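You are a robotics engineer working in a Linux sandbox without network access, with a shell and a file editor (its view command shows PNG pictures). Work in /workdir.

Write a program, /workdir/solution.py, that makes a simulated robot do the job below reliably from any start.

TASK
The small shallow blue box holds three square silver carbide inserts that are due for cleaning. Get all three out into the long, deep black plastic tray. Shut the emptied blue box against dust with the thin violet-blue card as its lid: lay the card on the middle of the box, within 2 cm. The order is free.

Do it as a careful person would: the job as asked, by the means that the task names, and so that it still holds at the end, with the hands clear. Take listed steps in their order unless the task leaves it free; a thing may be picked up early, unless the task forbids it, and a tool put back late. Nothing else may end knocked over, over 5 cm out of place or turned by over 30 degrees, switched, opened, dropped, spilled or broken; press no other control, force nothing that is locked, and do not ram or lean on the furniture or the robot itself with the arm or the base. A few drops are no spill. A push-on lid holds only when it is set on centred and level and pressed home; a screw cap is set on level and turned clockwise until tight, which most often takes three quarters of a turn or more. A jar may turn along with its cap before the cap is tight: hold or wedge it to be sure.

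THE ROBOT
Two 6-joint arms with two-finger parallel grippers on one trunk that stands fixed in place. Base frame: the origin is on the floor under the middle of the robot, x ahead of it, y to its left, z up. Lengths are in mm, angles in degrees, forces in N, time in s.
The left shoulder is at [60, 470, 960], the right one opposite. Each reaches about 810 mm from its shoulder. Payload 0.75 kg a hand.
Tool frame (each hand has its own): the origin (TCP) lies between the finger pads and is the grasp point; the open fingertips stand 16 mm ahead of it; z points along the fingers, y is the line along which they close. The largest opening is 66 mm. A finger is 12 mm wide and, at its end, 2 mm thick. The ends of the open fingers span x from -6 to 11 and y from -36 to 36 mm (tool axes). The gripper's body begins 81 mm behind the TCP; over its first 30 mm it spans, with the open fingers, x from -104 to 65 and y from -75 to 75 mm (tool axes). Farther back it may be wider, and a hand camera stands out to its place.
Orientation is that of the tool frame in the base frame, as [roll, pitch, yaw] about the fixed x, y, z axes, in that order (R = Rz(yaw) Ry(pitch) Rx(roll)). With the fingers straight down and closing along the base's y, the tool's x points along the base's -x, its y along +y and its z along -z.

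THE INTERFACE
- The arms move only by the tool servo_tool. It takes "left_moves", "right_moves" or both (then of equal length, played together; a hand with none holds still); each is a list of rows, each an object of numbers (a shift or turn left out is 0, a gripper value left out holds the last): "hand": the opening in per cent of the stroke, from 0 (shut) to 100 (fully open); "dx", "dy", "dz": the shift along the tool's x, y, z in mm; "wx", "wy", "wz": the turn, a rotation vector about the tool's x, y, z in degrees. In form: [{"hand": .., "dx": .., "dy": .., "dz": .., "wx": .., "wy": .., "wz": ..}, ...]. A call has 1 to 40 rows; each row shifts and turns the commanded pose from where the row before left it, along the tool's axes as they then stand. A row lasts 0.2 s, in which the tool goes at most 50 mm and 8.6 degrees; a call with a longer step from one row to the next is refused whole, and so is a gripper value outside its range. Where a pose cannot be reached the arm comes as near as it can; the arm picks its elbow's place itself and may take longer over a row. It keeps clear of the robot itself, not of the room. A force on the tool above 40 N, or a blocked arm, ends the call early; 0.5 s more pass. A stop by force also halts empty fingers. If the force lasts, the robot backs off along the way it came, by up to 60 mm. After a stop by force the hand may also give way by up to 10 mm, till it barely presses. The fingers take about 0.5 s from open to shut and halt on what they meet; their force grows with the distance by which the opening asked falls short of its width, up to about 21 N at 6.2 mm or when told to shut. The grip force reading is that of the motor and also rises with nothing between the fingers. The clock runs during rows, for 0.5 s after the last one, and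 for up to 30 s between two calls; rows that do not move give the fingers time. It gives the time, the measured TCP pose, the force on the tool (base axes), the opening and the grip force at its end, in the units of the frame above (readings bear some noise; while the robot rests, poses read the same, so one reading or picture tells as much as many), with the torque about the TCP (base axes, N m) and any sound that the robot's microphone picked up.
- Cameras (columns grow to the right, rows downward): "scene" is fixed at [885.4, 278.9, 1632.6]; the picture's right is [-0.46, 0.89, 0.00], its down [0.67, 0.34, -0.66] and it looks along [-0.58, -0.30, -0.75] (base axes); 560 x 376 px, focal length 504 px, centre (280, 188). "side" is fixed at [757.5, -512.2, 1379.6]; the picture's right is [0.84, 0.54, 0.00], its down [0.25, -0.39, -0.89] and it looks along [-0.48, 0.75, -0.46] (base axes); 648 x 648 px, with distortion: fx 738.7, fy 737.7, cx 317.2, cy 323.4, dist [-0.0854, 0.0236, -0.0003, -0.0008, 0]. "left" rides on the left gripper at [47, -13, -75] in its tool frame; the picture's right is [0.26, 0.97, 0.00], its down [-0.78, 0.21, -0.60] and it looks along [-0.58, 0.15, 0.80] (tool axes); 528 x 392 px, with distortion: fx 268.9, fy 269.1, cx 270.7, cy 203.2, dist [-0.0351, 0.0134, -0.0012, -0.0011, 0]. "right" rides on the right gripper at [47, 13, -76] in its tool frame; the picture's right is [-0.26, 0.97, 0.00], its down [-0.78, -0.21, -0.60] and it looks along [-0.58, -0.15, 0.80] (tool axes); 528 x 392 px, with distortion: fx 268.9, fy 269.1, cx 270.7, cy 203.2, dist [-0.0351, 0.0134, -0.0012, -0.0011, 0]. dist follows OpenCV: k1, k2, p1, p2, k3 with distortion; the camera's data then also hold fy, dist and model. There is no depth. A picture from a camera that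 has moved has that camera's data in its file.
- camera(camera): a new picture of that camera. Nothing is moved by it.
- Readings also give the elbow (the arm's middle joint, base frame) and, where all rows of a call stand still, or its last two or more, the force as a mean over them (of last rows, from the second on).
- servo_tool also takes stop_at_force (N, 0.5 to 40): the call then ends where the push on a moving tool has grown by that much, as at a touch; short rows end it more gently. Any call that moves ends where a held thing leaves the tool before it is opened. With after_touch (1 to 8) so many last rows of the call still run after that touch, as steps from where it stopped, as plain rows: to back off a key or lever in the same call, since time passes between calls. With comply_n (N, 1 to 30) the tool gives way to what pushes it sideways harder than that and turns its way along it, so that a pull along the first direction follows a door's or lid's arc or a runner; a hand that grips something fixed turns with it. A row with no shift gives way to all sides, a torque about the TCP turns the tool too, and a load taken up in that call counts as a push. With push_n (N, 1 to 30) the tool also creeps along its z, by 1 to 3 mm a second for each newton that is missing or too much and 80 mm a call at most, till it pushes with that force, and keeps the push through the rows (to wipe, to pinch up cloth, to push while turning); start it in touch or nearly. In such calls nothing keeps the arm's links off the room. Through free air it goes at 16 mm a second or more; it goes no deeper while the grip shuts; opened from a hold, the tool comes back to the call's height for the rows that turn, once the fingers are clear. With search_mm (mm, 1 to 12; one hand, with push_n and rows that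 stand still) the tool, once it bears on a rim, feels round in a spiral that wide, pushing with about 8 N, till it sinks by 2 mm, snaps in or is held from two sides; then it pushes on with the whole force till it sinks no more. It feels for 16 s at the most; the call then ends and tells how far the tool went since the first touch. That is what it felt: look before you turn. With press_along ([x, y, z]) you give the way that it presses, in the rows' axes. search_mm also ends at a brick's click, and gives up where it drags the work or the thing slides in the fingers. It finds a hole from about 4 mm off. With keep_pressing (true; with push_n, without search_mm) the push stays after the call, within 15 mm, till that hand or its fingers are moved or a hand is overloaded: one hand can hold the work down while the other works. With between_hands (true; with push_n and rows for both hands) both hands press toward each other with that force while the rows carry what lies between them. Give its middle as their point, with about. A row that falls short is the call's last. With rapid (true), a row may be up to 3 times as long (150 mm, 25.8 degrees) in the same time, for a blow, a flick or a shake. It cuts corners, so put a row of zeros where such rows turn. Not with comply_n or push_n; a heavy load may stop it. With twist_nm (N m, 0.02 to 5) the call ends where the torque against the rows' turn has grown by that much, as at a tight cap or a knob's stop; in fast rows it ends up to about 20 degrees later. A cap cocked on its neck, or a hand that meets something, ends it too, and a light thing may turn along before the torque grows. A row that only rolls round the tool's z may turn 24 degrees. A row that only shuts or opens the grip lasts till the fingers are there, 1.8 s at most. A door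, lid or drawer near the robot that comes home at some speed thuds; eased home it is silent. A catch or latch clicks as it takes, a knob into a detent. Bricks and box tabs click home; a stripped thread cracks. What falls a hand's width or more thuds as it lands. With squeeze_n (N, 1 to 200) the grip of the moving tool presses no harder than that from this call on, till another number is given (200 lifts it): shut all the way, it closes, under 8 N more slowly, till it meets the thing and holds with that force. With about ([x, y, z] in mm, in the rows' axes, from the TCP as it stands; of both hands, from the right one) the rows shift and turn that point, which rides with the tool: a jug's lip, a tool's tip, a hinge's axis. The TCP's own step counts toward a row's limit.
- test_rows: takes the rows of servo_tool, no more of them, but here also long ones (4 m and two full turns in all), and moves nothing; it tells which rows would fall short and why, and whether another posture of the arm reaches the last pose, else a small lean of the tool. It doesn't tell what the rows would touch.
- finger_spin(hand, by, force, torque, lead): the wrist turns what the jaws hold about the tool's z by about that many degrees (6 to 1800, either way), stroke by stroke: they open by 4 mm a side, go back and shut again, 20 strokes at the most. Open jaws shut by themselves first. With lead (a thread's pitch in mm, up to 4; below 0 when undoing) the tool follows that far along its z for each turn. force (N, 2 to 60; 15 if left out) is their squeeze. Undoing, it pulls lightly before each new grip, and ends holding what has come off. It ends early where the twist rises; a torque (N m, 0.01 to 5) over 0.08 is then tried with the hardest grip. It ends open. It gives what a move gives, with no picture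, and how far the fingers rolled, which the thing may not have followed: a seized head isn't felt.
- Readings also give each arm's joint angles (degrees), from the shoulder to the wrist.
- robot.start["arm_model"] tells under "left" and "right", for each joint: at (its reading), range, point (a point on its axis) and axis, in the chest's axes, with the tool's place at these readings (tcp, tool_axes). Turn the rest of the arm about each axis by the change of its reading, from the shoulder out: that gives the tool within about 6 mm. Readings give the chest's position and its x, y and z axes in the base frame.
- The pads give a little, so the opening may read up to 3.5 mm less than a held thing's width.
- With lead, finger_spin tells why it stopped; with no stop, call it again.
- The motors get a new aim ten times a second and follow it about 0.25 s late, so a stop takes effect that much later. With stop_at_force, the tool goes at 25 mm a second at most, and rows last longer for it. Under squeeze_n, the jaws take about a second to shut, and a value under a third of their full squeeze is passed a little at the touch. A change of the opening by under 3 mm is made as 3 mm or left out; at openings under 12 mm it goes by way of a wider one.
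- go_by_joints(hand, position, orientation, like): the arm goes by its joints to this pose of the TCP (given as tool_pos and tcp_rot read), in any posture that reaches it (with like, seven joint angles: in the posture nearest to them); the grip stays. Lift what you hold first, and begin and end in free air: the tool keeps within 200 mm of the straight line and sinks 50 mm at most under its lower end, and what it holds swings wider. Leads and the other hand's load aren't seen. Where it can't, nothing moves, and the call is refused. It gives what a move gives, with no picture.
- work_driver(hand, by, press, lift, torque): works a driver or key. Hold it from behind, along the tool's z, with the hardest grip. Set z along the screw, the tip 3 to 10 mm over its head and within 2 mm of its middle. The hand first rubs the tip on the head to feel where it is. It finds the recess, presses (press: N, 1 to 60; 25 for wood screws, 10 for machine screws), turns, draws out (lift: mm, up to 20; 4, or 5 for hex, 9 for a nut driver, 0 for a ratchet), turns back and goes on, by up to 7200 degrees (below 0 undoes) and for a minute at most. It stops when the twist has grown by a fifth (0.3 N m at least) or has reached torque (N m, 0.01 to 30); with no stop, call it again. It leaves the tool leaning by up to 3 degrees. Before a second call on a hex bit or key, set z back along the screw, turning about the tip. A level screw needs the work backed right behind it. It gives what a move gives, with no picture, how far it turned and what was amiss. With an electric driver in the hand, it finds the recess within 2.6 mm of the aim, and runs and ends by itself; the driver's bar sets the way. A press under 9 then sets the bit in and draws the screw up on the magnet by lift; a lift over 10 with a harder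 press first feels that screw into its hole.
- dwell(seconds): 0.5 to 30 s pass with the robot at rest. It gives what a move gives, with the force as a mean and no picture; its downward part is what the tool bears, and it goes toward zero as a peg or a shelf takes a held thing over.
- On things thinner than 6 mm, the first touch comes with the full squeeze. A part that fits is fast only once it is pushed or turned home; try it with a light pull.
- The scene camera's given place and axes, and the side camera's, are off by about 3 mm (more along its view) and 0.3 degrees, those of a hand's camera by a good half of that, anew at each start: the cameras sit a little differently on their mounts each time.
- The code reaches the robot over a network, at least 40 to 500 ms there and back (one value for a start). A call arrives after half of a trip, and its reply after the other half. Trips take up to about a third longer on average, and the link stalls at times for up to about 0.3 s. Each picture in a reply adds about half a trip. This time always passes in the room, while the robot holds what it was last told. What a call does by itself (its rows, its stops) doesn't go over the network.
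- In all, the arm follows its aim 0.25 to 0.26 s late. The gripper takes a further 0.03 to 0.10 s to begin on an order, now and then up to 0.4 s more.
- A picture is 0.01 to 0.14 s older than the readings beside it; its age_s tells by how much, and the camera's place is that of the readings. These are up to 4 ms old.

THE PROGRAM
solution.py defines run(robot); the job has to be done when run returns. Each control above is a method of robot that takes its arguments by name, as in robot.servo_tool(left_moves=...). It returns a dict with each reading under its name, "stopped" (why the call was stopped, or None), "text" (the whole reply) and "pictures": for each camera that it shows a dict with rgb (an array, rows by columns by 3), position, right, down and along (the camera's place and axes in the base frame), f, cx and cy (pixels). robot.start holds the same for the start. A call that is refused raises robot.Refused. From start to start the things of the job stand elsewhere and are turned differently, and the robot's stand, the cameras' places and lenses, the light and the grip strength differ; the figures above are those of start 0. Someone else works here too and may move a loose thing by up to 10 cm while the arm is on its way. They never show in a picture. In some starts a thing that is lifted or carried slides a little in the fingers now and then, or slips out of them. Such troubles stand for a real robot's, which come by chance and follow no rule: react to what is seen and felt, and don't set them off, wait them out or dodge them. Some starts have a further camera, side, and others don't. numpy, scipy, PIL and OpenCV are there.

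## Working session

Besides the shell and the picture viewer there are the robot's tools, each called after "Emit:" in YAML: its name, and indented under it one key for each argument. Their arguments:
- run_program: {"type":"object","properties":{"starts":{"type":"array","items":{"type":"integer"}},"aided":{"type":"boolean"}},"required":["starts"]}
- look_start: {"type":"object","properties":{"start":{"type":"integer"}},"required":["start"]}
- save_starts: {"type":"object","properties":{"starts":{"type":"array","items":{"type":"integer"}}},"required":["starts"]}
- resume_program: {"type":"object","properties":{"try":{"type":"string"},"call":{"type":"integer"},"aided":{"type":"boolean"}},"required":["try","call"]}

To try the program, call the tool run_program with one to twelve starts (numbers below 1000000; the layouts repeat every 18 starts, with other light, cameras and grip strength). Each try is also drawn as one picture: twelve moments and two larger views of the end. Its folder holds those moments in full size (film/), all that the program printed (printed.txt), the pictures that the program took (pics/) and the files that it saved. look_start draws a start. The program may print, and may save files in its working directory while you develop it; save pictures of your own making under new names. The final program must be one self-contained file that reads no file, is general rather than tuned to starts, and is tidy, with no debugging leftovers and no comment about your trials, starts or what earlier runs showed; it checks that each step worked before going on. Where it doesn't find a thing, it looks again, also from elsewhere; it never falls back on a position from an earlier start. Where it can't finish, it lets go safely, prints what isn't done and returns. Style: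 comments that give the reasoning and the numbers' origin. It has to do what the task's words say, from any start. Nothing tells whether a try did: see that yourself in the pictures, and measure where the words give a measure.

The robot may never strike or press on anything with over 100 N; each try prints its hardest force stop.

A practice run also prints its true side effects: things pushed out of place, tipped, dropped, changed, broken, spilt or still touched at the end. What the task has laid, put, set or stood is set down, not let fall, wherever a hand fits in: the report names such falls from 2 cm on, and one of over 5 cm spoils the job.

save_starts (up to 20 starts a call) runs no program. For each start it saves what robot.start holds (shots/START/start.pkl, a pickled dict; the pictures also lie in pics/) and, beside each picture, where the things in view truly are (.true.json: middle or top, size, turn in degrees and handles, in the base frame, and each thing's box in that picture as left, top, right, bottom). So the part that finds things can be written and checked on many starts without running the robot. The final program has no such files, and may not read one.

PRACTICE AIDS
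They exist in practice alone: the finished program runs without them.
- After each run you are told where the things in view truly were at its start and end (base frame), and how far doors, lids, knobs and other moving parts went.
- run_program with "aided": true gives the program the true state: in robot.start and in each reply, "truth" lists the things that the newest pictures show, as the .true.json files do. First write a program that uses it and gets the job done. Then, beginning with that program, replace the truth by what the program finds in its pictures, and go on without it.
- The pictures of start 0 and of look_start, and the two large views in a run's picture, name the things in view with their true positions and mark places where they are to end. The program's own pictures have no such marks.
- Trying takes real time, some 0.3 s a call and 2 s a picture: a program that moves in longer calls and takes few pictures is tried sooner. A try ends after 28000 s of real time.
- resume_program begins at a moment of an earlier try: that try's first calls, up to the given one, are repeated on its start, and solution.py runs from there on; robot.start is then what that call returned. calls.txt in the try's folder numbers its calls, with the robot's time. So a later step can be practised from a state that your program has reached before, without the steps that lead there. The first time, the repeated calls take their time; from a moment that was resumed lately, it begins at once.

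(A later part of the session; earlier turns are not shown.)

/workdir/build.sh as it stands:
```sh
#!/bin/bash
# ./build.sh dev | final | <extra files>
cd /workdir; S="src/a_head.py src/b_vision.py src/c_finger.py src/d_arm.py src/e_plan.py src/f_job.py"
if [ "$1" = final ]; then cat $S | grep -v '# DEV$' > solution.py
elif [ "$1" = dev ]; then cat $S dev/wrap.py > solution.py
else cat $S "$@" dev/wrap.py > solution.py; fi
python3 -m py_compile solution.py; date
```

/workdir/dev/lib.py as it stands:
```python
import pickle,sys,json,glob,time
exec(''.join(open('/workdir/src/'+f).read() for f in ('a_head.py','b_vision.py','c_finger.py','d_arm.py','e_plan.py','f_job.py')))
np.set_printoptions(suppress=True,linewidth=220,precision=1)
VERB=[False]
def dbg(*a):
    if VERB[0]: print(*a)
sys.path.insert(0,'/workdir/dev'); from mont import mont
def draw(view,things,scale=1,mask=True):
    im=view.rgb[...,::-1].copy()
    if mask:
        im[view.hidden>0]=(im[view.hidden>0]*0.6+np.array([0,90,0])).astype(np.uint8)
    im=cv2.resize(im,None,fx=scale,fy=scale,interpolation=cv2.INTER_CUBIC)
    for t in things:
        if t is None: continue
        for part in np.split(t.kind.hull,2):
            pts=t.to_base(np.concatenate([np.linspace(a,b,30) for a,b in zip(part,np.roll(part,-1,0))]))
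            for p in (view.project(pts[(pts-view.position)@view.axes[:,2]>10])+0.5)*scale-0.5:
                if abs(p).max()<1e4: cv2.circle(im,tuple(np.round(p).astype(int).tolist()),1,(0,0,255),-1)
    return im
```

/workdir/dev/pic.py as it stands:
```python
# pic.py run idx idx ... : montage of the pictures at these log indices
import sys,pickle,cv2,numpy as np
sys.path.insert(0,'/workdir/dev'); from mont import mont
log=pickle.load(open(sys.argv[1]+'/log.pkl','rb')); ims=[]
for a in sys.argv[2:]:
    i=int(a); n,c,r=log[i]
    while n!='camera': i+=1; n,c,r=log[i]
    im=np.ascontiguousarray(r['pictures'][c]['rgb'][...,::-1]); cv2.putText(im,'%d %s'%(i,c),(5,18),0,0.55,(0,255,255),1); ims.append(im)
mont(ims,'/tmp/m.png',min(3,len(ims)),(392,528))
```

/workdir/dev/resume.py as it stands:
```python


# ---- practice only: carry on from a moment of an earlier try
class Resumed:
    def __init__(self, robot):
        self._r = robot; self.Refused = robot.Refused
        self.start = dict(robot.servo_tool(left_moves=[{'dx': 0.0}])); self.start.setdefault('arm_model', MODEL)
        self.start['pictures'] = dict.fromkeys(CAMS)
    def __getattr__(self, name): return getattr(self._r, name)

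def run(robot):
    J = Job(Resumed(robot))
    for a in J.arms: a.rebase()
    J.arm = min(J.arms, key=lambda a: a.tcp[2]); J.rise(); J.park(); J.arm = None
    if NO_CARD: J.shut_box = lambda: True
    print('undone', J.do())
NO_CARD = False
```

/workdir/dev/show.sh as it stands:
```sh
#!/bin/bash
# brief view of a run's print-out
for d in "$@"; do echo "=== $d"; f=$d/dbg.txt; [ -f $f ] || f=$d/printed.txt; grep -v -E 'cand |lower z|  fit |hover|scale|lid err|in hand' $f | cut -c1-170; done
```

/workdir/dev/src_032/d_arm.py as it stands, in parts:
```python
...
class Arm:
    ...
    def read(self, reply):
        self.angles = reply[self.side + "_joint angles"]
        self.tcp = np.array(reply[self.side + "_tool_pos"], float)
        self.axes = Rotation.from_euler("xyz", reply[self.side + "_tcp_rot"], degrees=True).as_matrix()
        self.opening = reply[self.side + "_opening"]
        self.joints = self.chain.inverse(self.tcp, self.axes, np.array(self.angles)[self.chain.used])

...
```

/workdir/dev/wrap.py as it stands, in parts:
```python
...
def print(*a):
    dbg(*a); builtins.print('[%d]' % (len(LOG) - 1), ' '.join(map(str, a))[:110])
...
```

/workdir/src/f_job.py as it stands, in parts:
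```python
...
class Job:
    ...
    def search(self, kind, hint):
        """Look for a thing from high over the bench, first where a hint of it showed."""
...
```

```bash
cd /workdir; sed -n 110,330p runs/042_start204/dbg.txt | grep -v -E 'lower z|hover|scale' | cut -c1-150
```

```text
[93]     fit box at (389.4, -14.3, 878.8), turned -94.3 0.57/0.86 [-1.3  0.5 -0. ]
[93]       cand insert at (394.8, 0.4, 882.8), turned 0.0 51 -> [395.4   0.4 882.8] -4 1.0
[93]   down: off [-0.2 -1.  -0.8] tilt [-1.1  0.3  0. ]
[94]   grip 14.0 [399.2   0.5 885.4]
[96] drop hold(op 22 turn 0 lean -15 roll 7 shift [35. -8.] up 0 cost 2.7 short 0.0 None) [503.8 -56.1 881.5]
[99]     tray tray at (501.3, -23.7, 878.8), turned -95.8 0.88 wrong 0.02
[99]       cand insert at (535.8, -101.7, 882.8), turned 80.0 68 -> [ 536.2 -101.5  882.8] 85 1.0
[99]     in tray [insert at (536.2, -101.5, 882.8), turned 84.7] 1
[112]     tray tray at (505.2, -22.9, 878.8), turned -95.8 0.92 wrong 0.07
[112]       cand insert at (533.7, -101.7, 882.8), turned 80.0 50 -> [ 534.6 -101.5  882.8] 84 0.9
[112]       cand insert at (502.2, -65.7, 882.8), turned 80.0 45 -> [502.5 -65.4 882.8] 84 1.0
[112]     in tray [insert at (534.6, -101.5, 882.8), turned 84.4, insert at (502.5, -65.4, 882.8), turned 83.8] 2
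[114]     fit box at (388.1, -21.1, 879.3), turned -94.4 0.88/1.00 [-1.2  0.4 -0. ]
[116]     tray tray at (506.3, -21.8, 879.3), turned -96.0 0.92 wrong 0.07
[116]       cand insert at (503.3, -66.1, 883.3), turned 80.0 55 -> [503.8 -65.7 883.3] 83 1.0
[116]       cand insert at (534.8, -102.1, 883.3), turned 80.0 51 -> [ 535.9 -102.   883.3] 85 0.95
[116]     in tray [insert at (503.8, -65.7, 883.3), turned 83.0, insert at (535.9, -102.0, 883.3), turned 84.6] 2
[118]     tray tray at (507.3, -20.9, 879.3), turned -96.2 0.94 wrong 0.07
[118]       cand insert at (536.5, -101.9, 883.3), turned 80.0 58 -> [ 537.2 -102.3  883.3] 84 1.0
[118]       cand insert at (505.0, -65.9, 883.3), turned 80.0 57 -> [505.1 -65.9 883.3] 83 1.0
[118]     in tray [insert at (537.2, -102.3, 883.3), turned 84.2, insert at (505.1, -65.9, 883.3), turned 83.3] 2
[120]     tray tray at (496.2, -20.2, 879.3), turned -95.6 0.98 wrong 0.03
[120]       cand insert at (494.7, -64.5, 883.3), turned 80.0 44 -> [495.  -64.3 883.3] 84 1.0
[120]       cand insert at (525.5, -99.0, 883.3), turned 0.0 39 -> [526.6 -99.4 883.3] -4 0.89
[120]     in tray [insert at (495.0, -64.3, 883.3), turned 84.3, insert at (526.6, -99.4, 883.3), turned -3.6] 2
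[122]     tray tray at (503.8, -26.0, 879.3), turned -95.8 1.00 wrong 0.06
[122]       cand insert at (532.3, -101.7, 883.3), turned 80.0 50 -> [ 532.6 -102.3  883.3] 85 0.9
[122]       cand insert at (500.8, -66.5, 883.3), turned 80.0 46 -> [500.7 -66.3 883.3] 83 1.0
[122]     in tray [insert at (532.6, -102.3, 883.3), turned 84.6, insert at (500.7, -66.3, 883.3), turned 83.1] 2
[143]     fit card at (515.6, 172.3, 877.9), turned -88.3 0.94/1.00 [-1.4  0.9  0. ]
[145]     fit box at (389.8, -24.9, 879.8), turned -88.2 0.91/1.00 [-1.   1.4  0. ]
[148]     tray tray at (498.9, -24.4, 879.8), turned -90.2 0.99 wrong 0.02
[148]       cand insert at (504.1, -67.9, 883.8), turned 0.0 49 -> [504.4 -68.3 883.8] -1 1.0
[148]       cand insert at (539.4, -100.2, 883.8), turned 0.0 34 -> [ 540.  -101.   883.8] 1 0.65
[148]     in tray [insert at (504.4, -68.3, 883.8), turned -0.6, insert at (540.0, -101.0, 883.8), turned 0.9] 2
[150]     fit box at (389.5, -24.4, 879.7), turned -88.3 0.93/1.00 [-0.7  1.7  0. ]
[150] card plan (hold(op 64 turn 0 lean 10 roll 0 shift [1. 0.] up 0 cost 0.5 short 0.0 None), hold(op 61 turn 0 lean 10 roll 0 shift [1. 0.] up 0 cos
[150] slide box at (389.5, -24.4, 879.7), turned -88.3 [-9.  0.  0.] hold(op 0 turn 0 lean 15 roll 0 shift [2.1 0. ] up 4 cost 0.9 short 0.0 None)
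[153]     fit box at (389.3, -24.3, 878.0), turned -88.4 0.51/1.00 [-0.8  1.6  0. ]
[167]     fit card at (514.8, 172.4, 878.3), turned -88.3 0.92/1.00 [-1.1  1.5  0. ]
[169]     fit box at (386.2, -28.4, 879.5), turned -88.1 0.92/1.00 [-0.9  1.5  0. ]
[169] card plan (hold(op 64 turn 0 lean 15 roll 0 shift [1.5 0. ] up 0 cost 0.9 short 0.0 None), hold(op 61 turn 0 lean 15 roll 0 shift [1.5 0. ] up 0
[169] take card at (514.8, 172.4, 878.3), turned -88.3 hold(op 64 turn 0 lean 15 roll 0 shift [1.5 0. ] up 0 cost 0.9 short 0.0 None)
[172]     fit card at (513.9, 172.2, 876.7), turned -88.7 0.90/1.00 [-1.6  1.2 -0. ]
[177]     fit card at (513.9, 171.6, 877.1), turned -88.9 0.95/1.00 [-1.9  1.2 -0. ]
[182]     fit card at (514.1, 171.7, 877.1), turned -88.8 0.95/1.00 [-1.9  1.1 -0. ]
[182]   down: off [-0.6 -0.6 -1.6] tilt [-0.4  0.2  0. ]
[183]   STALL 57.0 [513.3 170.8 879.7]
[184]   grip 53.5 [513.1 170.9 879.8]
[185] route [array([389.5, 164.1, 910.5]), array([386.2, -29.9, 910.5])] hold(op 61 turn 0 lean 15 roll 0 shift [1.5 0. ] up 0 cost 4.2 short 1.7 tray
[190]     box below box at (386.2, -22.4, 879.5), turned -88.1 0.25
[191]     in hand card at (389.9, -29.4, 909.6), turned -87.9 1.0 vs card at (390.0, -28.9, 911.1), turned -88.0 [0.1 0.4 0. ]
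[196]   lid err [ 1.2 -1.  14.9] [-14.9  -0.1   0. ]
[197]     in hand card at (387.3, -29.5, 910.3), turned -87.8 1.0 vs card at (387.5, -28.9, 911.8), turned -87.7 [-0.1  0.4  0. ]
[201]   lid err [ 0.5 -0.9  8.2] [-15.1  -0.1   0. ]
[214]     at box card at (388.9, -26.0, 897.2), turned -93.5 0.92/0.99 [-0.2  1.1  0. ]
[214] lid card at (388.9, -26.0, 897.2), turned -93.5 box at (402.2, -28.4, 879.5), turned -94.1 0.02
[214] card plan (hold(op 64 turn 0 lean -15 roll 0 shift [38.5  0. ] up 0 cost 68.3 short 11.0 box), hold(op 61 turn 0 lean -15 roll 0 shift [38.5  0.
[214] take card at (388.9, -26.0, 897.2), turned -93.5 hold(op 64 turn 0 lean -15 roll 0 shift [38.5  0. ] up 0 cost 68.3 short 11.0 box)
[217]     at box card at (393.6, -24.2, 894.5), turned -93.6 0.74/0.99 [1.3 0.2 0. ]
[219]     at box card at (392.8, -23.1, 893.5), turned -93.6 0.82/0.98 [1.3 0.5 0. ]
[223]     at box card at (392.9, -23.5, 894.0), turned -93.6 0.90/0.96 [ 1.1 -0.7  0. ]
[225]     at box card at (393.0, -23.2, 893.8), turned -93.7 0.85/0.99 [ 0.9 -0.8  0. ]
[225]   down: off [-0.2  1.  -2. ] tilt [-0.2  0.6  0. ]
[226]   grip 53.5 [390.2 -61.9 896.9]
[227] route [array([398.4, -13.5, 910.5]), array([406.9,  38.4, 910.5])] hold(op 61 turn 0 lean -15 roll 0 shift [38.5  0. ] up 0 cost 186.2 short 20.
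[230]     in hand card at (409.4, 75.6, 904.2), turned -94.4 1.0 vs card at (409.4, 75.8, 904.9), turned -94.3 [ 1.  -0.2  0. ]
[234]   lid err [ 0.7  0.1 13.4] [16.  -1.2  0. ]
[235]     in hand card at (410.3, 76.9, 893.0), turned -94.1 0.92 vs card at (410.2, 77.2, 893.7), turned -93.9 [ 1.1 -0.4  0. ]
[236]   lid err [-0.4 -0.8  8.3] [16.  -1.4  0. ]
[248]     at box card at (407.9, 68.7, 881.3), turned -88.1 0.95/0.97 [2.7 0.2 0. ]
[250]     fit box at (391.1, -30.4, 879.8), turned -88.1 0.92/1.00 [-1.7  1.3 -0. ]
[250] card plan (hold(op 64 turn 0 lean 15 roll 0 shift [1.5 0. ] up 0 cost 213.1 short 21.8 tray), hold(op 61 turn 0 lean 15 roll 0 shift [1.5 0. ] u
[250] slide box at (391.1, -30.4, 879.8), turned -88.1 [-10.3   0.    0. ] hold(op 0 turn 0 lean 20 roll 0 shift [2.9 0. ] up 4 cost 1.2 short 0.0 Non
[253]     fit box at (390.0, -28.7, 878.3), turned -88.4 0.60/1.00 [-1.5  1.2  0. ]
[265]     at box card at (407.7, 69.4, 879.8), turned -88.1 0.92/1.00 [ 1.1 -0.1  0. ]
[267]     fit box at (385.1, -30.0, 879.8), turned -87.8 0.94/1.00 [-1.2  1.4  0. ]
[267] card plan (hold(op 64 turn 0 lean 30 roll 0 shift [3. 0.] up 0 cost 204.1 short 21.2 tray), hold(op 61 turn 0 lean 30 roll 0 shift [3. 0.] up 0 
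[267] slide card at (407.7, 69.4, 879.8), turned -88.1 [-27.2   0.1   0. ] hold(op 0 turn 0 lean 0 roll 0 shift [0. 0.] up 4 cost 0.1 short 0.0 None)
[270] Trying again: the card is no longer under the hand
[273]     fit card at (435.0, 144.5, 877.8), turned -88.2 0.88/1.00 [-0.8  1.5  0. ]
[275]     fit card at (436.7, 143.2, 878.1), turned -88.1 0.90/1.00 [-1.1  1.6  0. ]
[277]     fit box at (384.1, -29.6, 879.3), turned -87.9 0.93/1.00 [-0.9  1.7  0. ]
[279]     tray tray at (520.9, -16.6, 879.3), turned -92.0 0.92 wrong 0.02
[279]       cand insert at (517.2, -65.4, 883.3), turned 0.0 52 -> [517.  -65.5 883.3] -2 1.0
[279]       cand insert at (550.9, -98.4, 883.3), turned 80.0 41 -> [550.9 -98.4 883.3] 80 0.0
[279]     in tray [insert at (517.0, -65.5, 883.3), turned -2.1] 2
[281]     fit box at (384.3, -29.2, 879.2), turned -87.7 0.95/1.00 [-0.8  1.7  0. ]
[281] card plan (hold(op 64 turn 0 lean 15 roll 0 shift [1.5 0. ] up 0 cost 0.8 short 0.0 None), hold(op 61 turn 0 lean 15 roll 0 shift [1.5 0. ] up 0
[281] take card at (436.7, 143.2, 878.1), turned -88.1 hold(op 64 turn 0 lean 15 roll 0 shift [1.5 0. ] up 0 cost 0.8 short 0.0 None)
[284]     fit card at (435.9, 142.0, 877.5), turned -88.8 0.92/1.00 [-1.4  1.5  0. ]
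[286]     fit card at (436.0, 141.5, 877.6), turned -89.0 0.95/1.00 [-1.7  1.3 -0. ]
[290]     fit card at (435.9, 141.8, 877.3), turned -89.0 0.95/1.00 [-1.6  1.2 -0. ]
[290]   down: off [-0.4  1.2 -1.7] tilt [-0.1 -0.1  0. ]
[291]   grip 53.6 [433.4 140.4 880. ]
[292] route [array([422.3, 132.6, 910.2]), array([384.4, -30.7, 910.2])] hold(op 61 turn 0 lean 15 roll 0 shift [1.5 0. ] up 0 cost 1.2 short 0.0 None
[294]    STOPPED 294 stopped in row 6 (left hand): the held thing left the tool; the commanded pose is now the measured one
[295] Trying again: a move didn't finish: stopped in row 6 (left hand): the held thing left the tool; the commanded pose is now the measured one
[301]     fit card at (423.4, 119.3, 878.4), turned -87.3 0.94/1.00 [-1.4  1.3 -0. ]
[303]     fit box at (384.1, -29.5, 879.4), turned -87.9 0.93/1.00 [-1.2  1.4  0. ]
[305]     tray tray at (521.1, -17.7, 879.4), turned -92.1 0.92 wrong 0.03
[305]       cand insert at (551.9, -100.2, 883.4), turned 80.0 48 -> [ 553.  -101.1  883.4] 88 0.74
[305]       cand insert at (517.4, -67.2, 883.4), turned 0.0 47 -> [517.9 -67.4 883.4] -2 1.0
[305]     in tray [insert at (553.0, -101.1, 883.4), turned 88.0, insert at (517.9, -67.4, 883.4), turned -2.3] 2
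[307]     fit box at (384.7, -29.6, 879.5), turned -87.9 0.92/1.00 [-1.   1.5  0. ]
[307] card plan (hold(op 64 turn 0 lean 15 roll 0 shift [1.5 0. ] up 0 cost 0.8 short 0.0 None), hold(op 61 turn 0 lean 15 roll 0 shift [1.5 0. ] up 0
[307] take card at (423.4, 119.3, 878.4), turned -87.3 hold(op 64 turn 0 lean 15 roll 0 shift [1.5 0. ] up 0 cost 0.8 short 0.0 None)
[310]     fit card at (420.9, 119.3, 877.5), turned -87.8 0.93/1.00 [-1.3  1.4  0. ]
[313]     fit card at (420.8, 119.2, 877.5), turned -88.0 0.96/1.00 [-1.5  1.3 -0. ]
[318]     fit card at (421.1, 119.3, 877.3), turned -88.0 0.95/1.00 [-1.5  1.3 -0. ]
[318]   down: off [ 0.2 -0.1 -1.5] tilt [0.2 0.6 0. ]
[319]   grip 53.5 [424.1 117.2 880.2]
[320] route [array([404.9,  76. , 910.5]), array([384.8, -31.1, 910.5])] hold(op 61 turn 0 lean 15 roll 0 shift [1.5 0. ] up 0 cost 1.3 short 0.0 None
[322]    STOPPED 322 stopped in row 6 (left hand): the held thing left the tool; the commanded pose is now the measured one
[323] Trying again: a move didn't finish: stopped in row 6 (left hand): the held thing left the tool; the commanded pose is now the measured one
[328]     at box card at (398.5, 30.6, 892.8), turned -87.4 0.71/0.85 [6.5 1.7 0. ]
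[330]     at box card at (396.3, 35.2, 893.3), turned -86.6 0.68/1.00 [14.7  1.6  0. ]
[330] lid card at (396.3, 35.2, 893.3), turned -86.6 box at (386.7, -29.6, 879.5), turned -87.9 0.33
[330] slide card at (396.3, 35.2, 893.3), turned -86.6 [-1.4 38.3  0. ] hold(op 0 turn 0 lean 10 roll 0 shift [1.4 0. ] up 4 cost 0.3 short 0.0 None)
[333]     at box card at (396.5, 36.8, 894.7), turned -86.7 0.51/0.65 [4.5 0.9 0. ]
[346]     at box card at (396.9, 60.5, 880.8), turned -87.5 0.50/0.90 [-0.6 -0.9  0. ]
[346] lid card at (396.9, 60.5, 880.8), turned -87.5 box at (388.7, -31.6, 879.5), turned -87.9 0.47
[346] slide card at (396.9, 60.5, 880.8), turned -87.5 [-0.4 10.8  0. ] hold(op 0 turn 0 lean 0 roll 0 shift [0. 0.] up 4 cost 0.0 short 0.0 None)
[349]     at box card at (397.8, 63.1, 879.6), turned -88.1 0.64/0.99 [0.6 0.2 0. ]
[359]     fit card at (397.9, 71.0, 878.4), turned -87.8 0.94/1.00 [-1.3  1.4  0. ]
[361]     fit box at (384.8, -31.6, 879.6), turned -87.6 0.94/1.00 [-1.1  1.6  0. ]
[363]     tray tray at (521.0, -17.7, 879.6), turned -92.1 0.93 wrong 0.04
[363]       cand insert at (551.8, -100.2, 883.6), turned 0.0 62 -> [ 552.4 -100.4  883.6] -1 0.85
[363]       cand insert at (517.3, -67.2, 883.6), turned 0.0 52 -> [517.3 -66.9 883.6] -2 1.0
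[363]     in tray [insert at (552.4, -100.4, 883.6), turned -0.8, insert at (517.3, -66.9, 883.6), turned -1.7] 2
[365]     fit box at (385.1, -31.4, 879.5), turned -87.7 0.95/1.00 [-1.   1.5  0. ]
[365] card plan (hold(op 64 turn 0 lean 15 roll 0 shift [1.5 0. ] up 0 cost 0.7 short 0.0 None), hold(op 61 turn 0 lean 15 roll 0 shift [1.5 0. ] up 0
[365] take card at (397.9, 71.0, 878.4), turned -87.8 hold(op 64 turn 0 lean 15 roll 0 shift [1.5 0. ] up 0 cost 0.7 short 0.0 None)
[369]     fit card at (396.6, 71.4, 877.6), turned -88.3 0.93/1.00 [-1.3  1.5  0. ]
[373]     fit card at (396.4, 71.2, 877.6), turned -88.5 0.96/1.00 [-1.4  1.5  0. ]
```

```bash
cd /workdir; python3 dev/pic.py runs/042_start204 64 66 114 124 126 128
```

```text
(no output)
```

View /tmp/m.png

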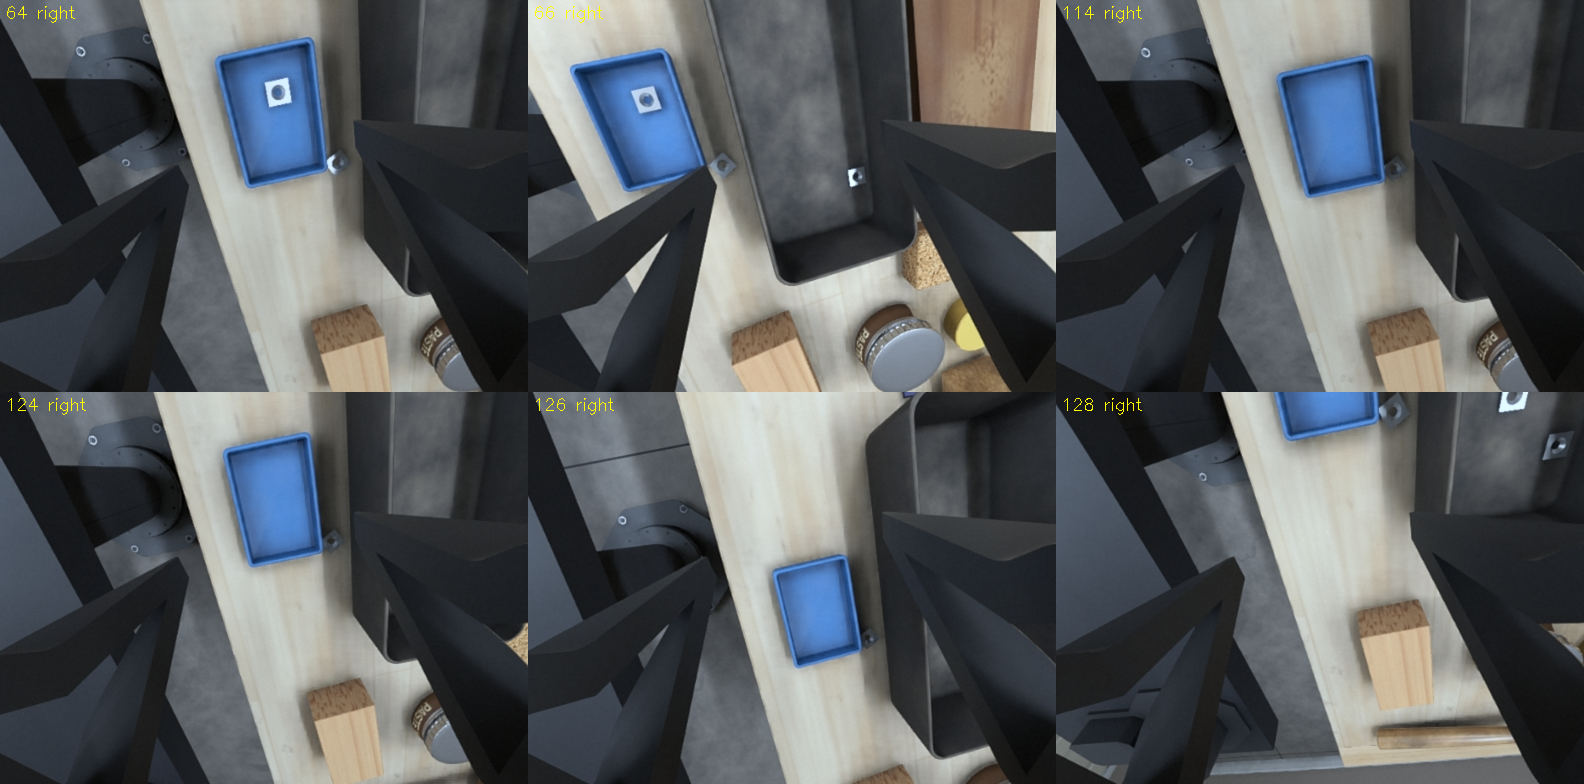

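```bash
cd /workdir; grep -v -E 'lower z|hover|scale' runs/042_start206/dbg.txt | sed -n '/\[58\]/,/\[19[0-9]\]/p' | cut -c1-150 | grep -v 'fit box' | head -90
```

```text
(no output)
```

```bash
cd /workdir; dev/show.sh runs/042_start206
```

```text
=== runs/042_start206
[4] survey tray at (450.0, -39.6, 880.0), turned -87.0 0.85
[4] survey box at (342.0, -18.0, 880.0), turned -91.5 0.81
[4] survey card at (327.6, 176.4, 880.0), turned -88.5 0.83
[8]     tray tray at (437.4, -43.9, 880.7), turned -88.0 0.57 wrong 0.32
[11] survey tray at (435.6, 25.2, 880.0), turned -87.0 0.84
[13]     tray tray at (433.9, 20.2, 880.7), turned -87.7 0.94 wrong 0.00
[13]     in tray [] 0
[15] take insert at (334.9, -47.6, 884.1), turned -0.7 hold(op 23 turn 270 lean 0 roll 0 shift [0. 0.] up 0 cost 1.8 short 0.0 None)
[31]   down: off [ 0.8  1.3 -0.4] tilt [-0.9 -0.1  0. ]
[32]   grip 14.1 [335.3 -44.4 885.5]
[34] drop hold(op 22 turn 180 lean 5 roll -7 shift [-75.   8.] up 0 cost 2.5 short 0.0 None) [444.9 -54.4 882.4]
[36]    STOPPED 36 stopped in row 28 (right hand): the held thing left the tool; the commanded pose is now the measured one
[37] Trying again: a move didn't finish: stopped in row 28 (right hand): the held thing left the tool; the commanded pose is now the measured one
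[44]     tray tray at (435.2, 22.1, 881.0), turned -87.7 1.00 wrong 0.02
[44]     in tray [insert at (409.4, -61.0, 885.0), turned 54.0 FLIPPED] 1
[46] take insert at (339.4, -20.9, 884.8), turned -0.9 hold(op 23 turn 270 lean -10 roll 0 shift [0.6 0. ] up 0 cost 2.8 short 0.2 tray)
[61]   down: off [-0.9  0.5 -0.8] tilt [-0.5  0.3  0. ]
[62]   grip 14.1 [343.8 -18.2 887.9]
[64]    STOPPED 64 stopped in row 5 (right hand): the held thing left the tool; the commanded pose is now the measured one
[65] Trying again: a move didn't finish: stopped in row 5 (right hand): the held thing left the tool; the commanded pose is now the measured one
[71]     tray tray at (434.8, 22.0, 880.2), turned -87.6 0.95 wrong 0.02
[71]     in tray [insert at (409.4, -60.8, 884.2), turned 54.4 FLIPPED] 1
[73] take insert at (343.0, -5.0, 884.2), turned -1.1 hold(op 20 turn 270 lean -10 roll 3 shift [-1.4  0. ] up 0 cost 3.9 short 0.0 None)
[84]   down: off [-0.2  2.  -0.6] tilt [-0.6  0.6  0. ]
[85]   grip 13.8 [342.7  -2.5 888.1]
[87] drop hold(op 22 turn 180 lean 10 roll -7 shift [-50.   8.] up 0 cost 3.3 short 0.0 None) [444.9 -27.7 882.4]
[88]    STOPPED 88 stopped in row 4 (right hand): the held thing left the tool; the commanded pose is now the measured one
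[89] Trying again: a move didn't finish: stopped in row 4 (right hand): the held thing left the tool; the commanded pose is now the measured one
[95]     tray tray at (434.9, 20.0, 880.1), turned -87.7 0.95 wrong 0.02
[95]     in tray [insert at (409.5, -60.8, 884.1), turned 54.3 FLIPPED] 1
[99]     tray tray at (435.7, 21.0, 879.9), turned -87.8 0.97 wrong 0.02
[99]     in tray [insert at (409.6, -60.9, 883.9), turned 54.2 FLIPPED] 1
[101]     tray tray at (435.2, 22.6, 879.9), turned -87.6 0.93 wrong 0.02
[101]     in tray [insert at (410.2, -58.8, 883.9), turned 54.0 FLIPPED] 1
[103]     tray tray at (432.3, 23.1, 879.9), turned -88.2 0.76 wrong 0.01
[103]     in tray [insert at (409.7, -63.2, 883.9), turned 53.2 FLIPPED] 1
[103] take insert at (346.4, -26.2, 883.9), turned -2.2 hold(op 23 turn 180 lean -5 roll 0 shift [-0.7  0. ] up 0 cost 1.0 short 0.0 None)
[112]   down: off [ 0.4  0.2 -0.8] tilt [-0.4  0.4  0. ]
[113]   grip 14.1 [348.4 -26.6 885.1]
[115] drop hold(op 22 turn 180 lean 10 roll -7 shift [-50.   8.] up 0 cost 2.1 short 0.0 None) [441.8 -26.6 882. ]
[118]     tray tray at (433.1, 23.6, 880.0), turned -87.8 0.99 wrong 0.00
[118]     in tray [] 1
[131]     tray tray at (432.0, 22.6, 880.0), turned -87.8 0.93 wrong 0.06
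[131]     in tray [insert at (406.4, -61.0, 884.0), turned 54.3 FLIPPED, insert at (441.6, -22.1, 884.0), turned 0.5] 2
[135]     tray tray at (431.9, 22.3, 879.8), turned -87.7 1.00 wrong 0.05
[135]     in tray [insert at (406.9, -60.7, 883.8), turned 54.4 FLIPPED, insert at (442.0, -21.8, 883.8), turned 0.5] 2
[137]     tray tray at (431.2, 22.2, 879.8), turned -87.7 0.91 wrong 0.06
[137]     in tray [insert at (406.6, -60.0, 883.8), turned 54.2 FLIPPED, insert at (441.7, -20.9, 883.8), turned 0.3] 2
[139]     tray tray at (429.1, 22.0, 879.8), turned -88.0 0.76 wrong 0.04
[139]     in tray [insert at (406.1, -63.4, 883.8), turned 53.8 FLIPPED, insert at (441.2, -25.0, 883.8), turned 0.2] 2
[141]     tray tray at (431.9, 22.3, 879.8), turned -87.8 1.00 wrong 0.05
[141]     in tray [insert at (406.4, -60.8, 883.8), turned 54.0 FLIPPED, insert at (441.6, -21.9, 883.8), turned 0.2] 2
[166]     tray tray at (434.9, 27.4, 875.6), turned -85.1 0.95 wrong 0.03
[166]     in tray [insert at (412.7, -62.3, 879.6), turned 57.4 FLIPPED, insert at (445.5, -21.8, 879.6), turned 3.7] 2
[168] card plan (hold(op 64 turn 180 lean -10 roll 0 shift [-1.  0.] up 0 cost 2.2 short 0.0 None), hold(op 61 turn 180 lean -10 roll 0 shift [-1.  0.] up 0 cost 137.8 sh
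[168] slide box at (347.3, -24.5, 875.7), turned -87.9 [-22.   -1.9   0. ] hold(op 0 turn 0 lean 10 roll 0 shift [1.4 0. ] up 4 cost 0.6 short 0.0 None)
[187] card plan (hold(op 64 turn 0 lean 5 roll 0 shift [0.5 0. ] up 0 cost 0.2 short 0.0 None), hold(op 61 turn 0 lean 5 roll 0 shift [0.5 0. ] up 0 cost 13.7 short 4.2 t
[187] slide box at (328.9, -29.0, 876.2), turned -87.5 [-9.2 -0.8  0. ] hold(op 0 turn 0 lean 10 roll 0 shift [1.4 0. ] up 4 cost 0.3 short 0.0 None)
[205] card plan (hold(op 64 turn 0 lean 10 roll 0 shift [1. 0.] up 0 cost 0.4 short 0.0 None), hold(op 61 turn 0 lean 10 roll 0 shift [1. 0.] up 0 cost 1.8 short 1.0 tray
[205] take card at (332.2, 178.6, 876.8), turned -88.3 hold(op 64 turn 0 lean 10 roll 0 shift [1. 0.] up 0 cost 0.4 short 0.0 None)
[219]   down: off [-0.9  2.3 -1. ] tilt [0.5 0.3 0. ]
[220]   STALL 64.8 [328.1 178.  878.1]
[221]   grip 53.7 [328.  177.8 878.1]
[222] route [array([311.2, 135.1, 906.8]), array([324.7, -32.5, 906.8])] hold(op 61 turn 0 lean 10 roll 0 shift [1. 0.] up 0 cost 1.8 short 1.0 tray)
[227]     box below box at (332.7, -35.5, 875.8), turned -87.4 0.09
[243]     at box card at (319.4, -33.9, 898.2), turned -90.9 0.90/1.00 [-2.2 -0.3  0. ]
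[243] lid card at (319.4, -33.9, 898.2), turned -90.9 box at (324.7, -31.5, 875.8), turned -93.4 0.02
[244] Not done: only 2 of the 3 inserts were seen in the tray
```

```bash
cd /workdir; python3 dev/pic.py runs/042_start206 93 95 133 141 143 145 147 149 187
```

```text
(no output)
```

View /tmp/m.png

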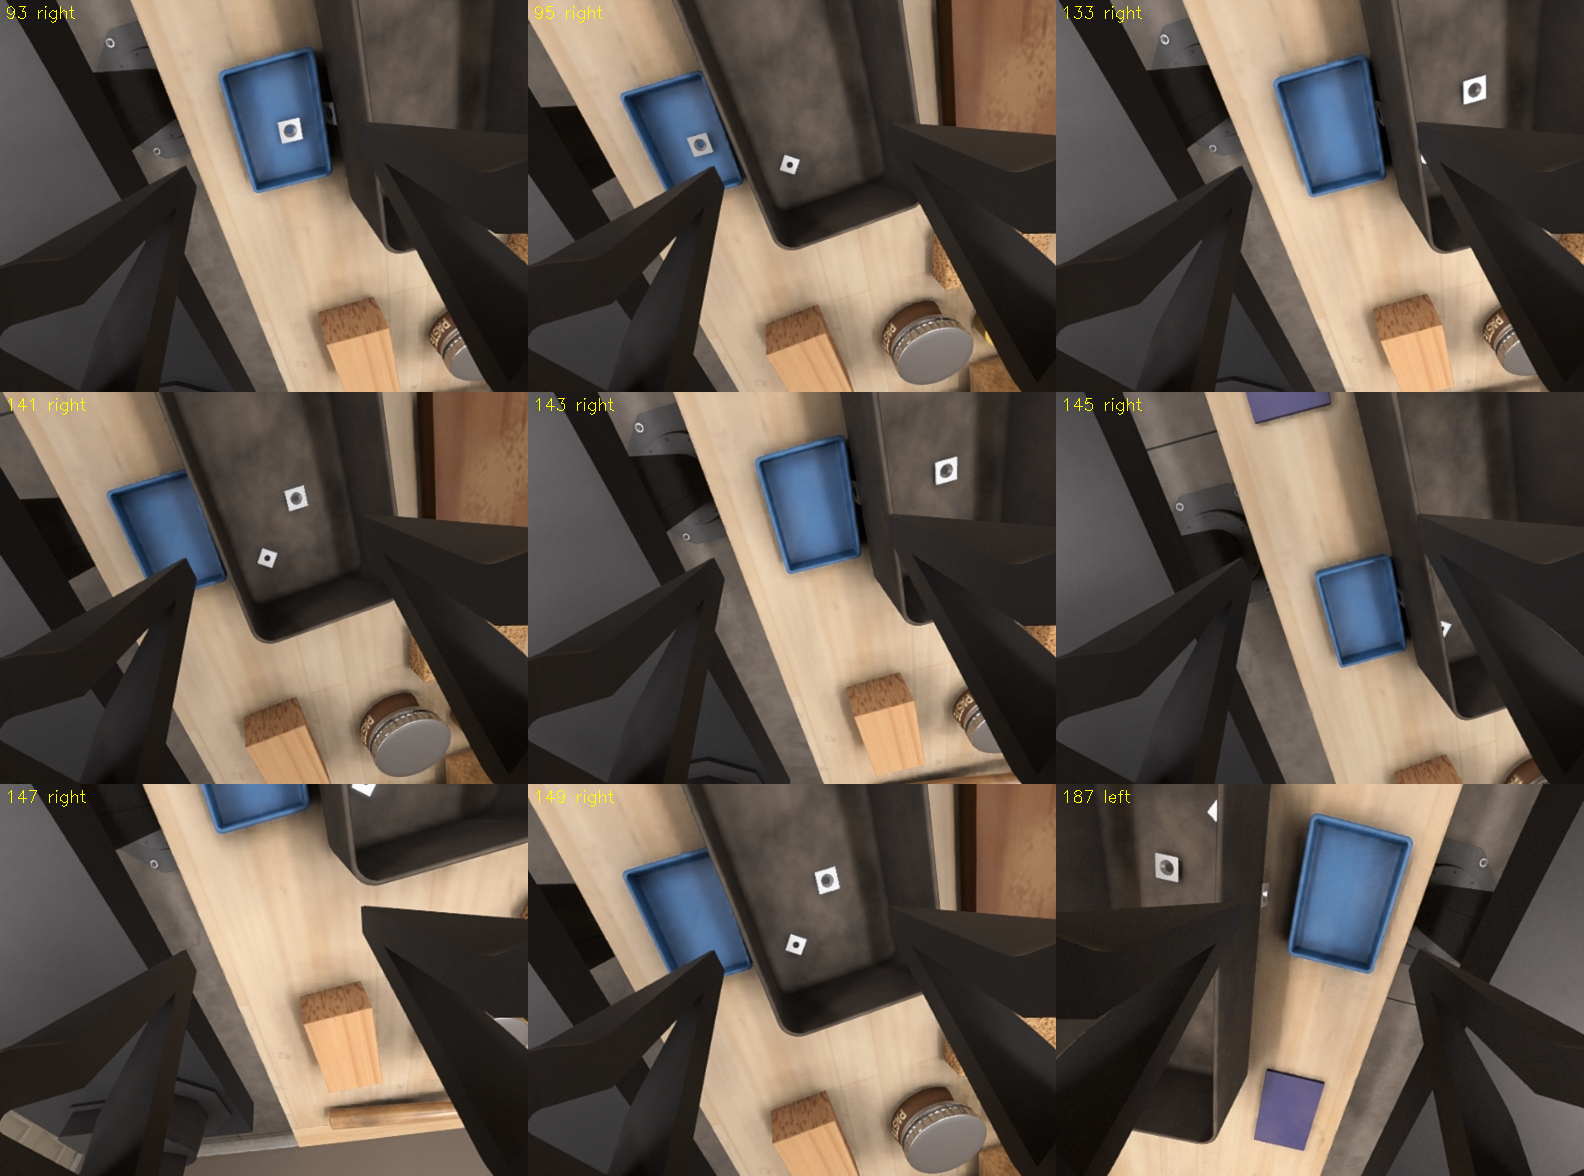

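```bash
cd /workdir; cat dev/state.py; cat dev/mkres.sh; ls dev; python3 - <<'E'
import json,glob
t=json.load(open(glob.glob('shots/0/pics/*scene.true.json')[0] if glob.glob('shots/0/pics/*scene.true.json') else glob.glob('shots/205/pics/*scene.true.json')[0]))
for th in t['things']: print(th['name'],th.get('centre'),th.get('size'),th.get('yaw'))
E
python3 dev/pic.py runs/042_start204 190 214 490
```

```text
exec(open('/workdir/dev/replay.py').read())
import re,os
def states(run,want):
    """yield (i, J, view) for hand pictures whose index is in want, with the last logged box/tray/card/skew"""
    f=run+'/dbg.txt' if os.path.exists(run+'/dbg.txt') else run+'/printed.txt'
    L={}
    for l in open(f).read().split('\n'):
        m=re.match(r'\[(\d+)\]',l)
        if m: L.setdefault(int(m[1]),[]).append(l)
    log=pickle.load(open(run+'/log.pkl','rb'))
    class R:
        start=log[0][2]
        def camera(self,camera): return self.cur
    r=R(); J=Job(r); seen={'left':0,'right':0}
    for i,(n,a,rep) in enumerate(log):
        for l in L.get(i-1,[]):
            m=re.search(r'(fit|tray|survey|at box) (box|tray|card) at \(([^)]*)\), turned (\S+) (\S+)(?: \[(.*)\])?',l)
            if m and (m[1]=='survey' and i<8 or float(m[5].split('/')[-1])>0.55 and m[1]!='survey'):
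                k={'box':BOX,'tray':TRAY,'card':CARD}[m[2]]; J.things[k]=Thing(k,eval(m[3]),float(m[4]))
                if m[6] and m[1]=='fit': J.arm.skew=turn([float(x) for x in m[6].split()]); J.arm.levelled=True
        if n in('servo','go_by_joints'):
            for arm in J.arms: arm.read(rep)
        if n=='camera' and a in seen:
            J.arm=J.arms[a=='right']; seen[a]+=1
            if i in want or seen[a]<4:
                r.cur=rep; v=J.arm.look(J.arm.opening>56 or 18<J.arm.opening<50)
                if i in want: yield i,J,v,L.get(i,[])
#!/bin/bash
# mkres.sh run [extra files]: build a resume program for that run
cd /workdir; python3 - "$1" <<'P'
import pickle,sys
s=pickle.load(open(sys.argv[1]+'/log.pkl','rb'))[0][2]
open('dev/model.py','w').write('\nMODEL = %r\nCAMS = %r\n'%(s['arm_model'],list(s['pictures'])))
P
shift; ./build.sh dev/model.py dev/resume.py "$@"
aims.py
base.py
calls.py
col.py
ed.py
exp.py
exp1.py
exp2.py
exp3.py
exp4.py
grips.py
injcard.py
inject.py
kin.py
lags.py
lay.py
lib.py
lifts.py
load.py
mkres.sh
model.py
model13.py
mont.py
near.py
noside.py
pic.py
pinches.py
poses.py
reach.py
replay.py
resume.py
show.sh
slips.py
src_018
src_025
src_030
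src_032
state.py
survey.py
t1.py
t2.py
t3.py
t4.py
tau.py
texts.py
ti.py
tl.py
tlid.py
tp2.py
tplan.py
ts.py
tt1.py
tt2.py
tt3.py
tt4.py
tt5.py
tv1.py
tv2.py
wrap.py
carbide insert [440.0, 6.0, 885.0] [15.0, 15.0, 2.0] -90.0
green wet grinder trough [560.0, 30.0, 914.0] [108.0, 250.0, 69.0] 0.0
carbide insert [445.0, 45.0, 885.0] [15.0, 15.0, 2.0] -90.0
carbide insert [440.0, 30.0, 885.0] [15.0, 15.0, 2.0] -90.0
diamond hone card [528.0, 228.0, 882.0] [96.0, 54.0, 4.0] -90.0
insert tray [440.0, 30.0, 888.0] [85.0, 60.0, 16.0] -90.0
beech blank [474.0, -230.0, 900.0] [120.0, 60.0, 40.0] -85.0
wax tin lid [604.0, -250.0, 916.0] [88.0, 87.0, 10.0] -90.0
wax tin [604.0, -250.0, 899.0] [89.0, 89.0, 38.0] -90.0
```

View /tmp/m.png

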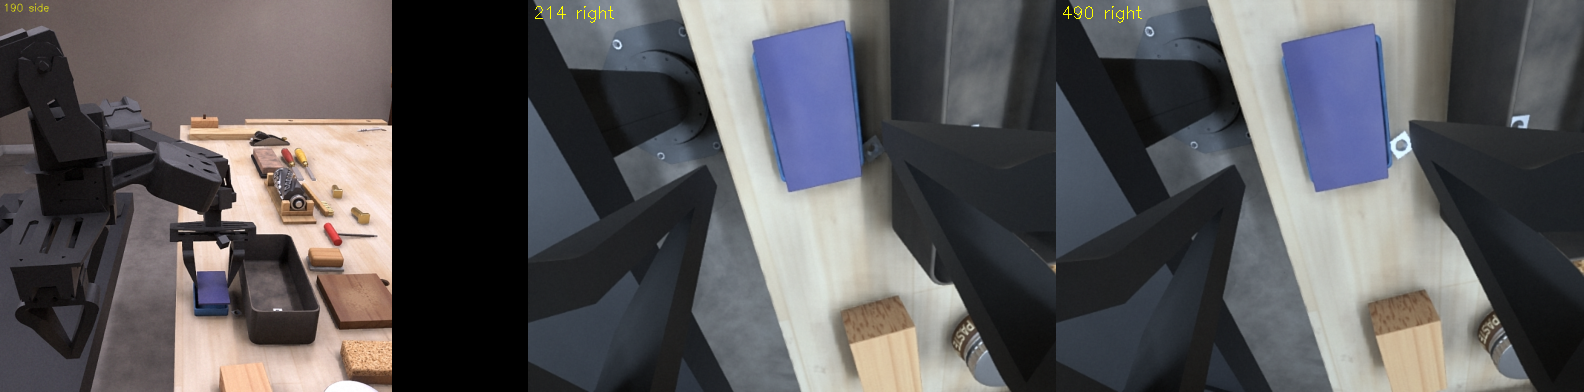

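```bash
cd /workdir; cat dev/replay.py | head -30; for d in runs/*/; do f=$d/dbg.txt; [ -f $f ] || f=$d/printed.txt; [ -f $d/log.pkl ] || continue; python3 - $d $f <<'E'
import sys,re
t=open(sys.argv[2]).read()
box=None; out=[]
for l in t.split('\n'):
    m=re.search(r'fit box at \(([^)]*)\)',l)
    if m: box=eval(m[1])
    m=re.match(r'\[(\d+)\] (take|slide) insert at \(([^)]*)\)',l)
    if m and box:
        p=eval(m[3])
        if p[2]-box[2]<2: out.append('%s:%s%s'%(m[1],m[2][0],p))
if out: print(sys.argv[1],' '.join(out)[:230])
E
done
```

```text
exec(open('/workdir/dev/lib.py').read())
def hand_views(run,side,skew=None):
    """yield (index, arm, view) for each hand picture of a log"""
    log=pickle.load(open(run+'/log.pkl','rb'))
    class R:
        start=log[0][2]
        def camera(self,camera): return self.cur
    r=R(); arm=Arm(r,side)
    if skew is not None: arm.skew=turn(skew)
    for i,(n,a,rep) in enumerate(log):
        if n in('servo','go_by_joints'): arm.read(rep)
        if n=='camera' and a==side:
            r.cur=rep; yield i,arm,arm.look(arm.opening<50 or arm.opening>56 or i<5)
runs/012_start1/ 185:t(377.5, 49.5, 882.5) 207:t(377.7, 49.2, 882.5) 229:t(378.3, 49.2, 882.4)
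runs/012_start3/ 111:t(435.8, -23.3, 882.9) 137:t(434.9, -23.8, 882.9) 160:t(434.8, -23.8, 883.1) 185:t(434.7, -23.8, 883.2) 213:t(434.5, -24.3, 882.9) 240:t(434.1, -24.3, 883.1) 266:t(434.1, -24.3, 883.3) 293:t(434.1, -24.1, 883.3) 322:t(434.0, -
runs/012_start7/ 194:t(380.9, -90.0, 876.2) 210:t(380.6, -90.6, 875.7) 226:t(380.0, -89.9, 875.7) 246:t(380.7, -90.3, 875.1) 262:t(379.6, -90.2, 875.5) 278:t(381.1, -91.0, 875.4) 295:t(381.2, -91.2, 875.6) 311:t(381.4, -91.1, 875.0) 327:t(380.2, -
runs/012_start9/ 149:t(430.5, 14.5, 879.1) 168:t(430.1, 14.4, 879.3) 199:t(429.9, 14.0, 879.3) 217:t(429.8, 14.3, 879.6) 238:t(429.5, 14.2, 879.4) 258:t(429.8, 14.3, 879.5) 278:t(429.6, 14.0, 879.4) 296:t(429.7, 14.5, 879.4) 314:t(430.0, 14.2, 879
runs/013_start1/ 184:t(374.3, 56.5, 882.1)
runs/013_start2/ 147:t(336.5, -114.3, 876.1)
runs/013_start7/ 160:t(379.2, -81.7, 876.5) 181:t(385.0, -111.2, 878.8) 197:t(373.6, -81.9, 878.3) 231:t(383.3, -94.6, 877.9) 298:t(393.6, -94.5, 874.4) 318:t(394.0, -94.6, 873.4) 340:t(391.5, -94.5, 874.5) 384:t(387.8, -114.2, 875.1) 400:t(387.8,
runs/013_start9/ 156:t(435.3, 16.3, 879.2) 196:t(437.6, 14.4, 878.8) 234:t(437.3, 12.5, 878.9) 263:t(438.1, 11.1, 878.6) 295:t(437.5, 10.1, 879.0)
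runs/014_start13/ 112:t(432.9, 28.0, 881.4) 150:t(432.1, 28.9, 881.6) 190:t(432.7, 25.7, 881.8) 244:t(433.1, 24.2, 881.7) 291:t(433.1, 25.0, 881.7) 328:t(433.0, 25.8, 881.8) 375:t(433.0, 23.8, 881.6) 421:t(432.4, 22.9, 881.4) 468:t(432.5, 22.6, 881
runs/014_start2/ 134:t(326.4, -132.9, 877.0)
runs/014_start7/ 152:t(372.6, -82.6, 877.0)
runs/018_start18/ 133:t(486.7, 85.0, 879.9) 169:t(496.2, 83.6, 879.5) 211:t(500.6, 73.4, 879.4) 257:t(504.7, 68.2, 879.2) 298:t(508.9, 68.0, 879.4) 338:t(515.3, 65.0, 878.9) 382:t(516.7, 67.5, 879.2) 427:t(520.5, 65.3, 878.4) 477:t(523.5, 65.0, 878
runs/019_start18/ 28:t(486.2, 84.2, 880.6) 116:t(486.8, 84.6, 880.3) 156:t(487.9, 84.6, 879.7)
runs/020_start18/ 26:t(486.2, 84.2, 880.6) 72:t(500.7, 93.7, 879.5) 127:t(504.0, 105.3, 878.6)
runs/021_start18/ 32:t(509.5, 67.6, 879.5) 75:t(502.2, 58.7, 879.2)
runs/022_start18/ 26:s(486.1, 84.5, 880.6) 54:t(468.5, 100.0, 880.5)
runs/023_start18/ 31:s(509.1, 67.7, 879.1) 59:t(503.0, 74.8, 880.0) 110:s(498.2, 75.1, 880.0) 139:t(482.4, 94.5, 880.3) 176:t(481.2, 95.7, 880.3)
runs/024_start18/ 31:s(509.2, 67.5, 879.3) 60:t(501.6, 77.3, 879.7)
runs/030_start21/ 123:s(454.3, -19.9, 882.7) 151:t(454.3, -20.9, 882.5)
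runs/030_start27/ 136:t(353.8, 85.8, 879.5) 219:s(353.6, 83.9, 879.4) 248:t(353.7, 97.1, 878.9)
runs/030_start30/ 133:t(385.6, -134.5, 880.2)
runs/031_start27/ 119:t(440.0, 71.8, 876.9)
runs/032_start32/ 131:s(383.0, 55.0, 878.1) 157:t(379.1, 95.4, 876.4)
```

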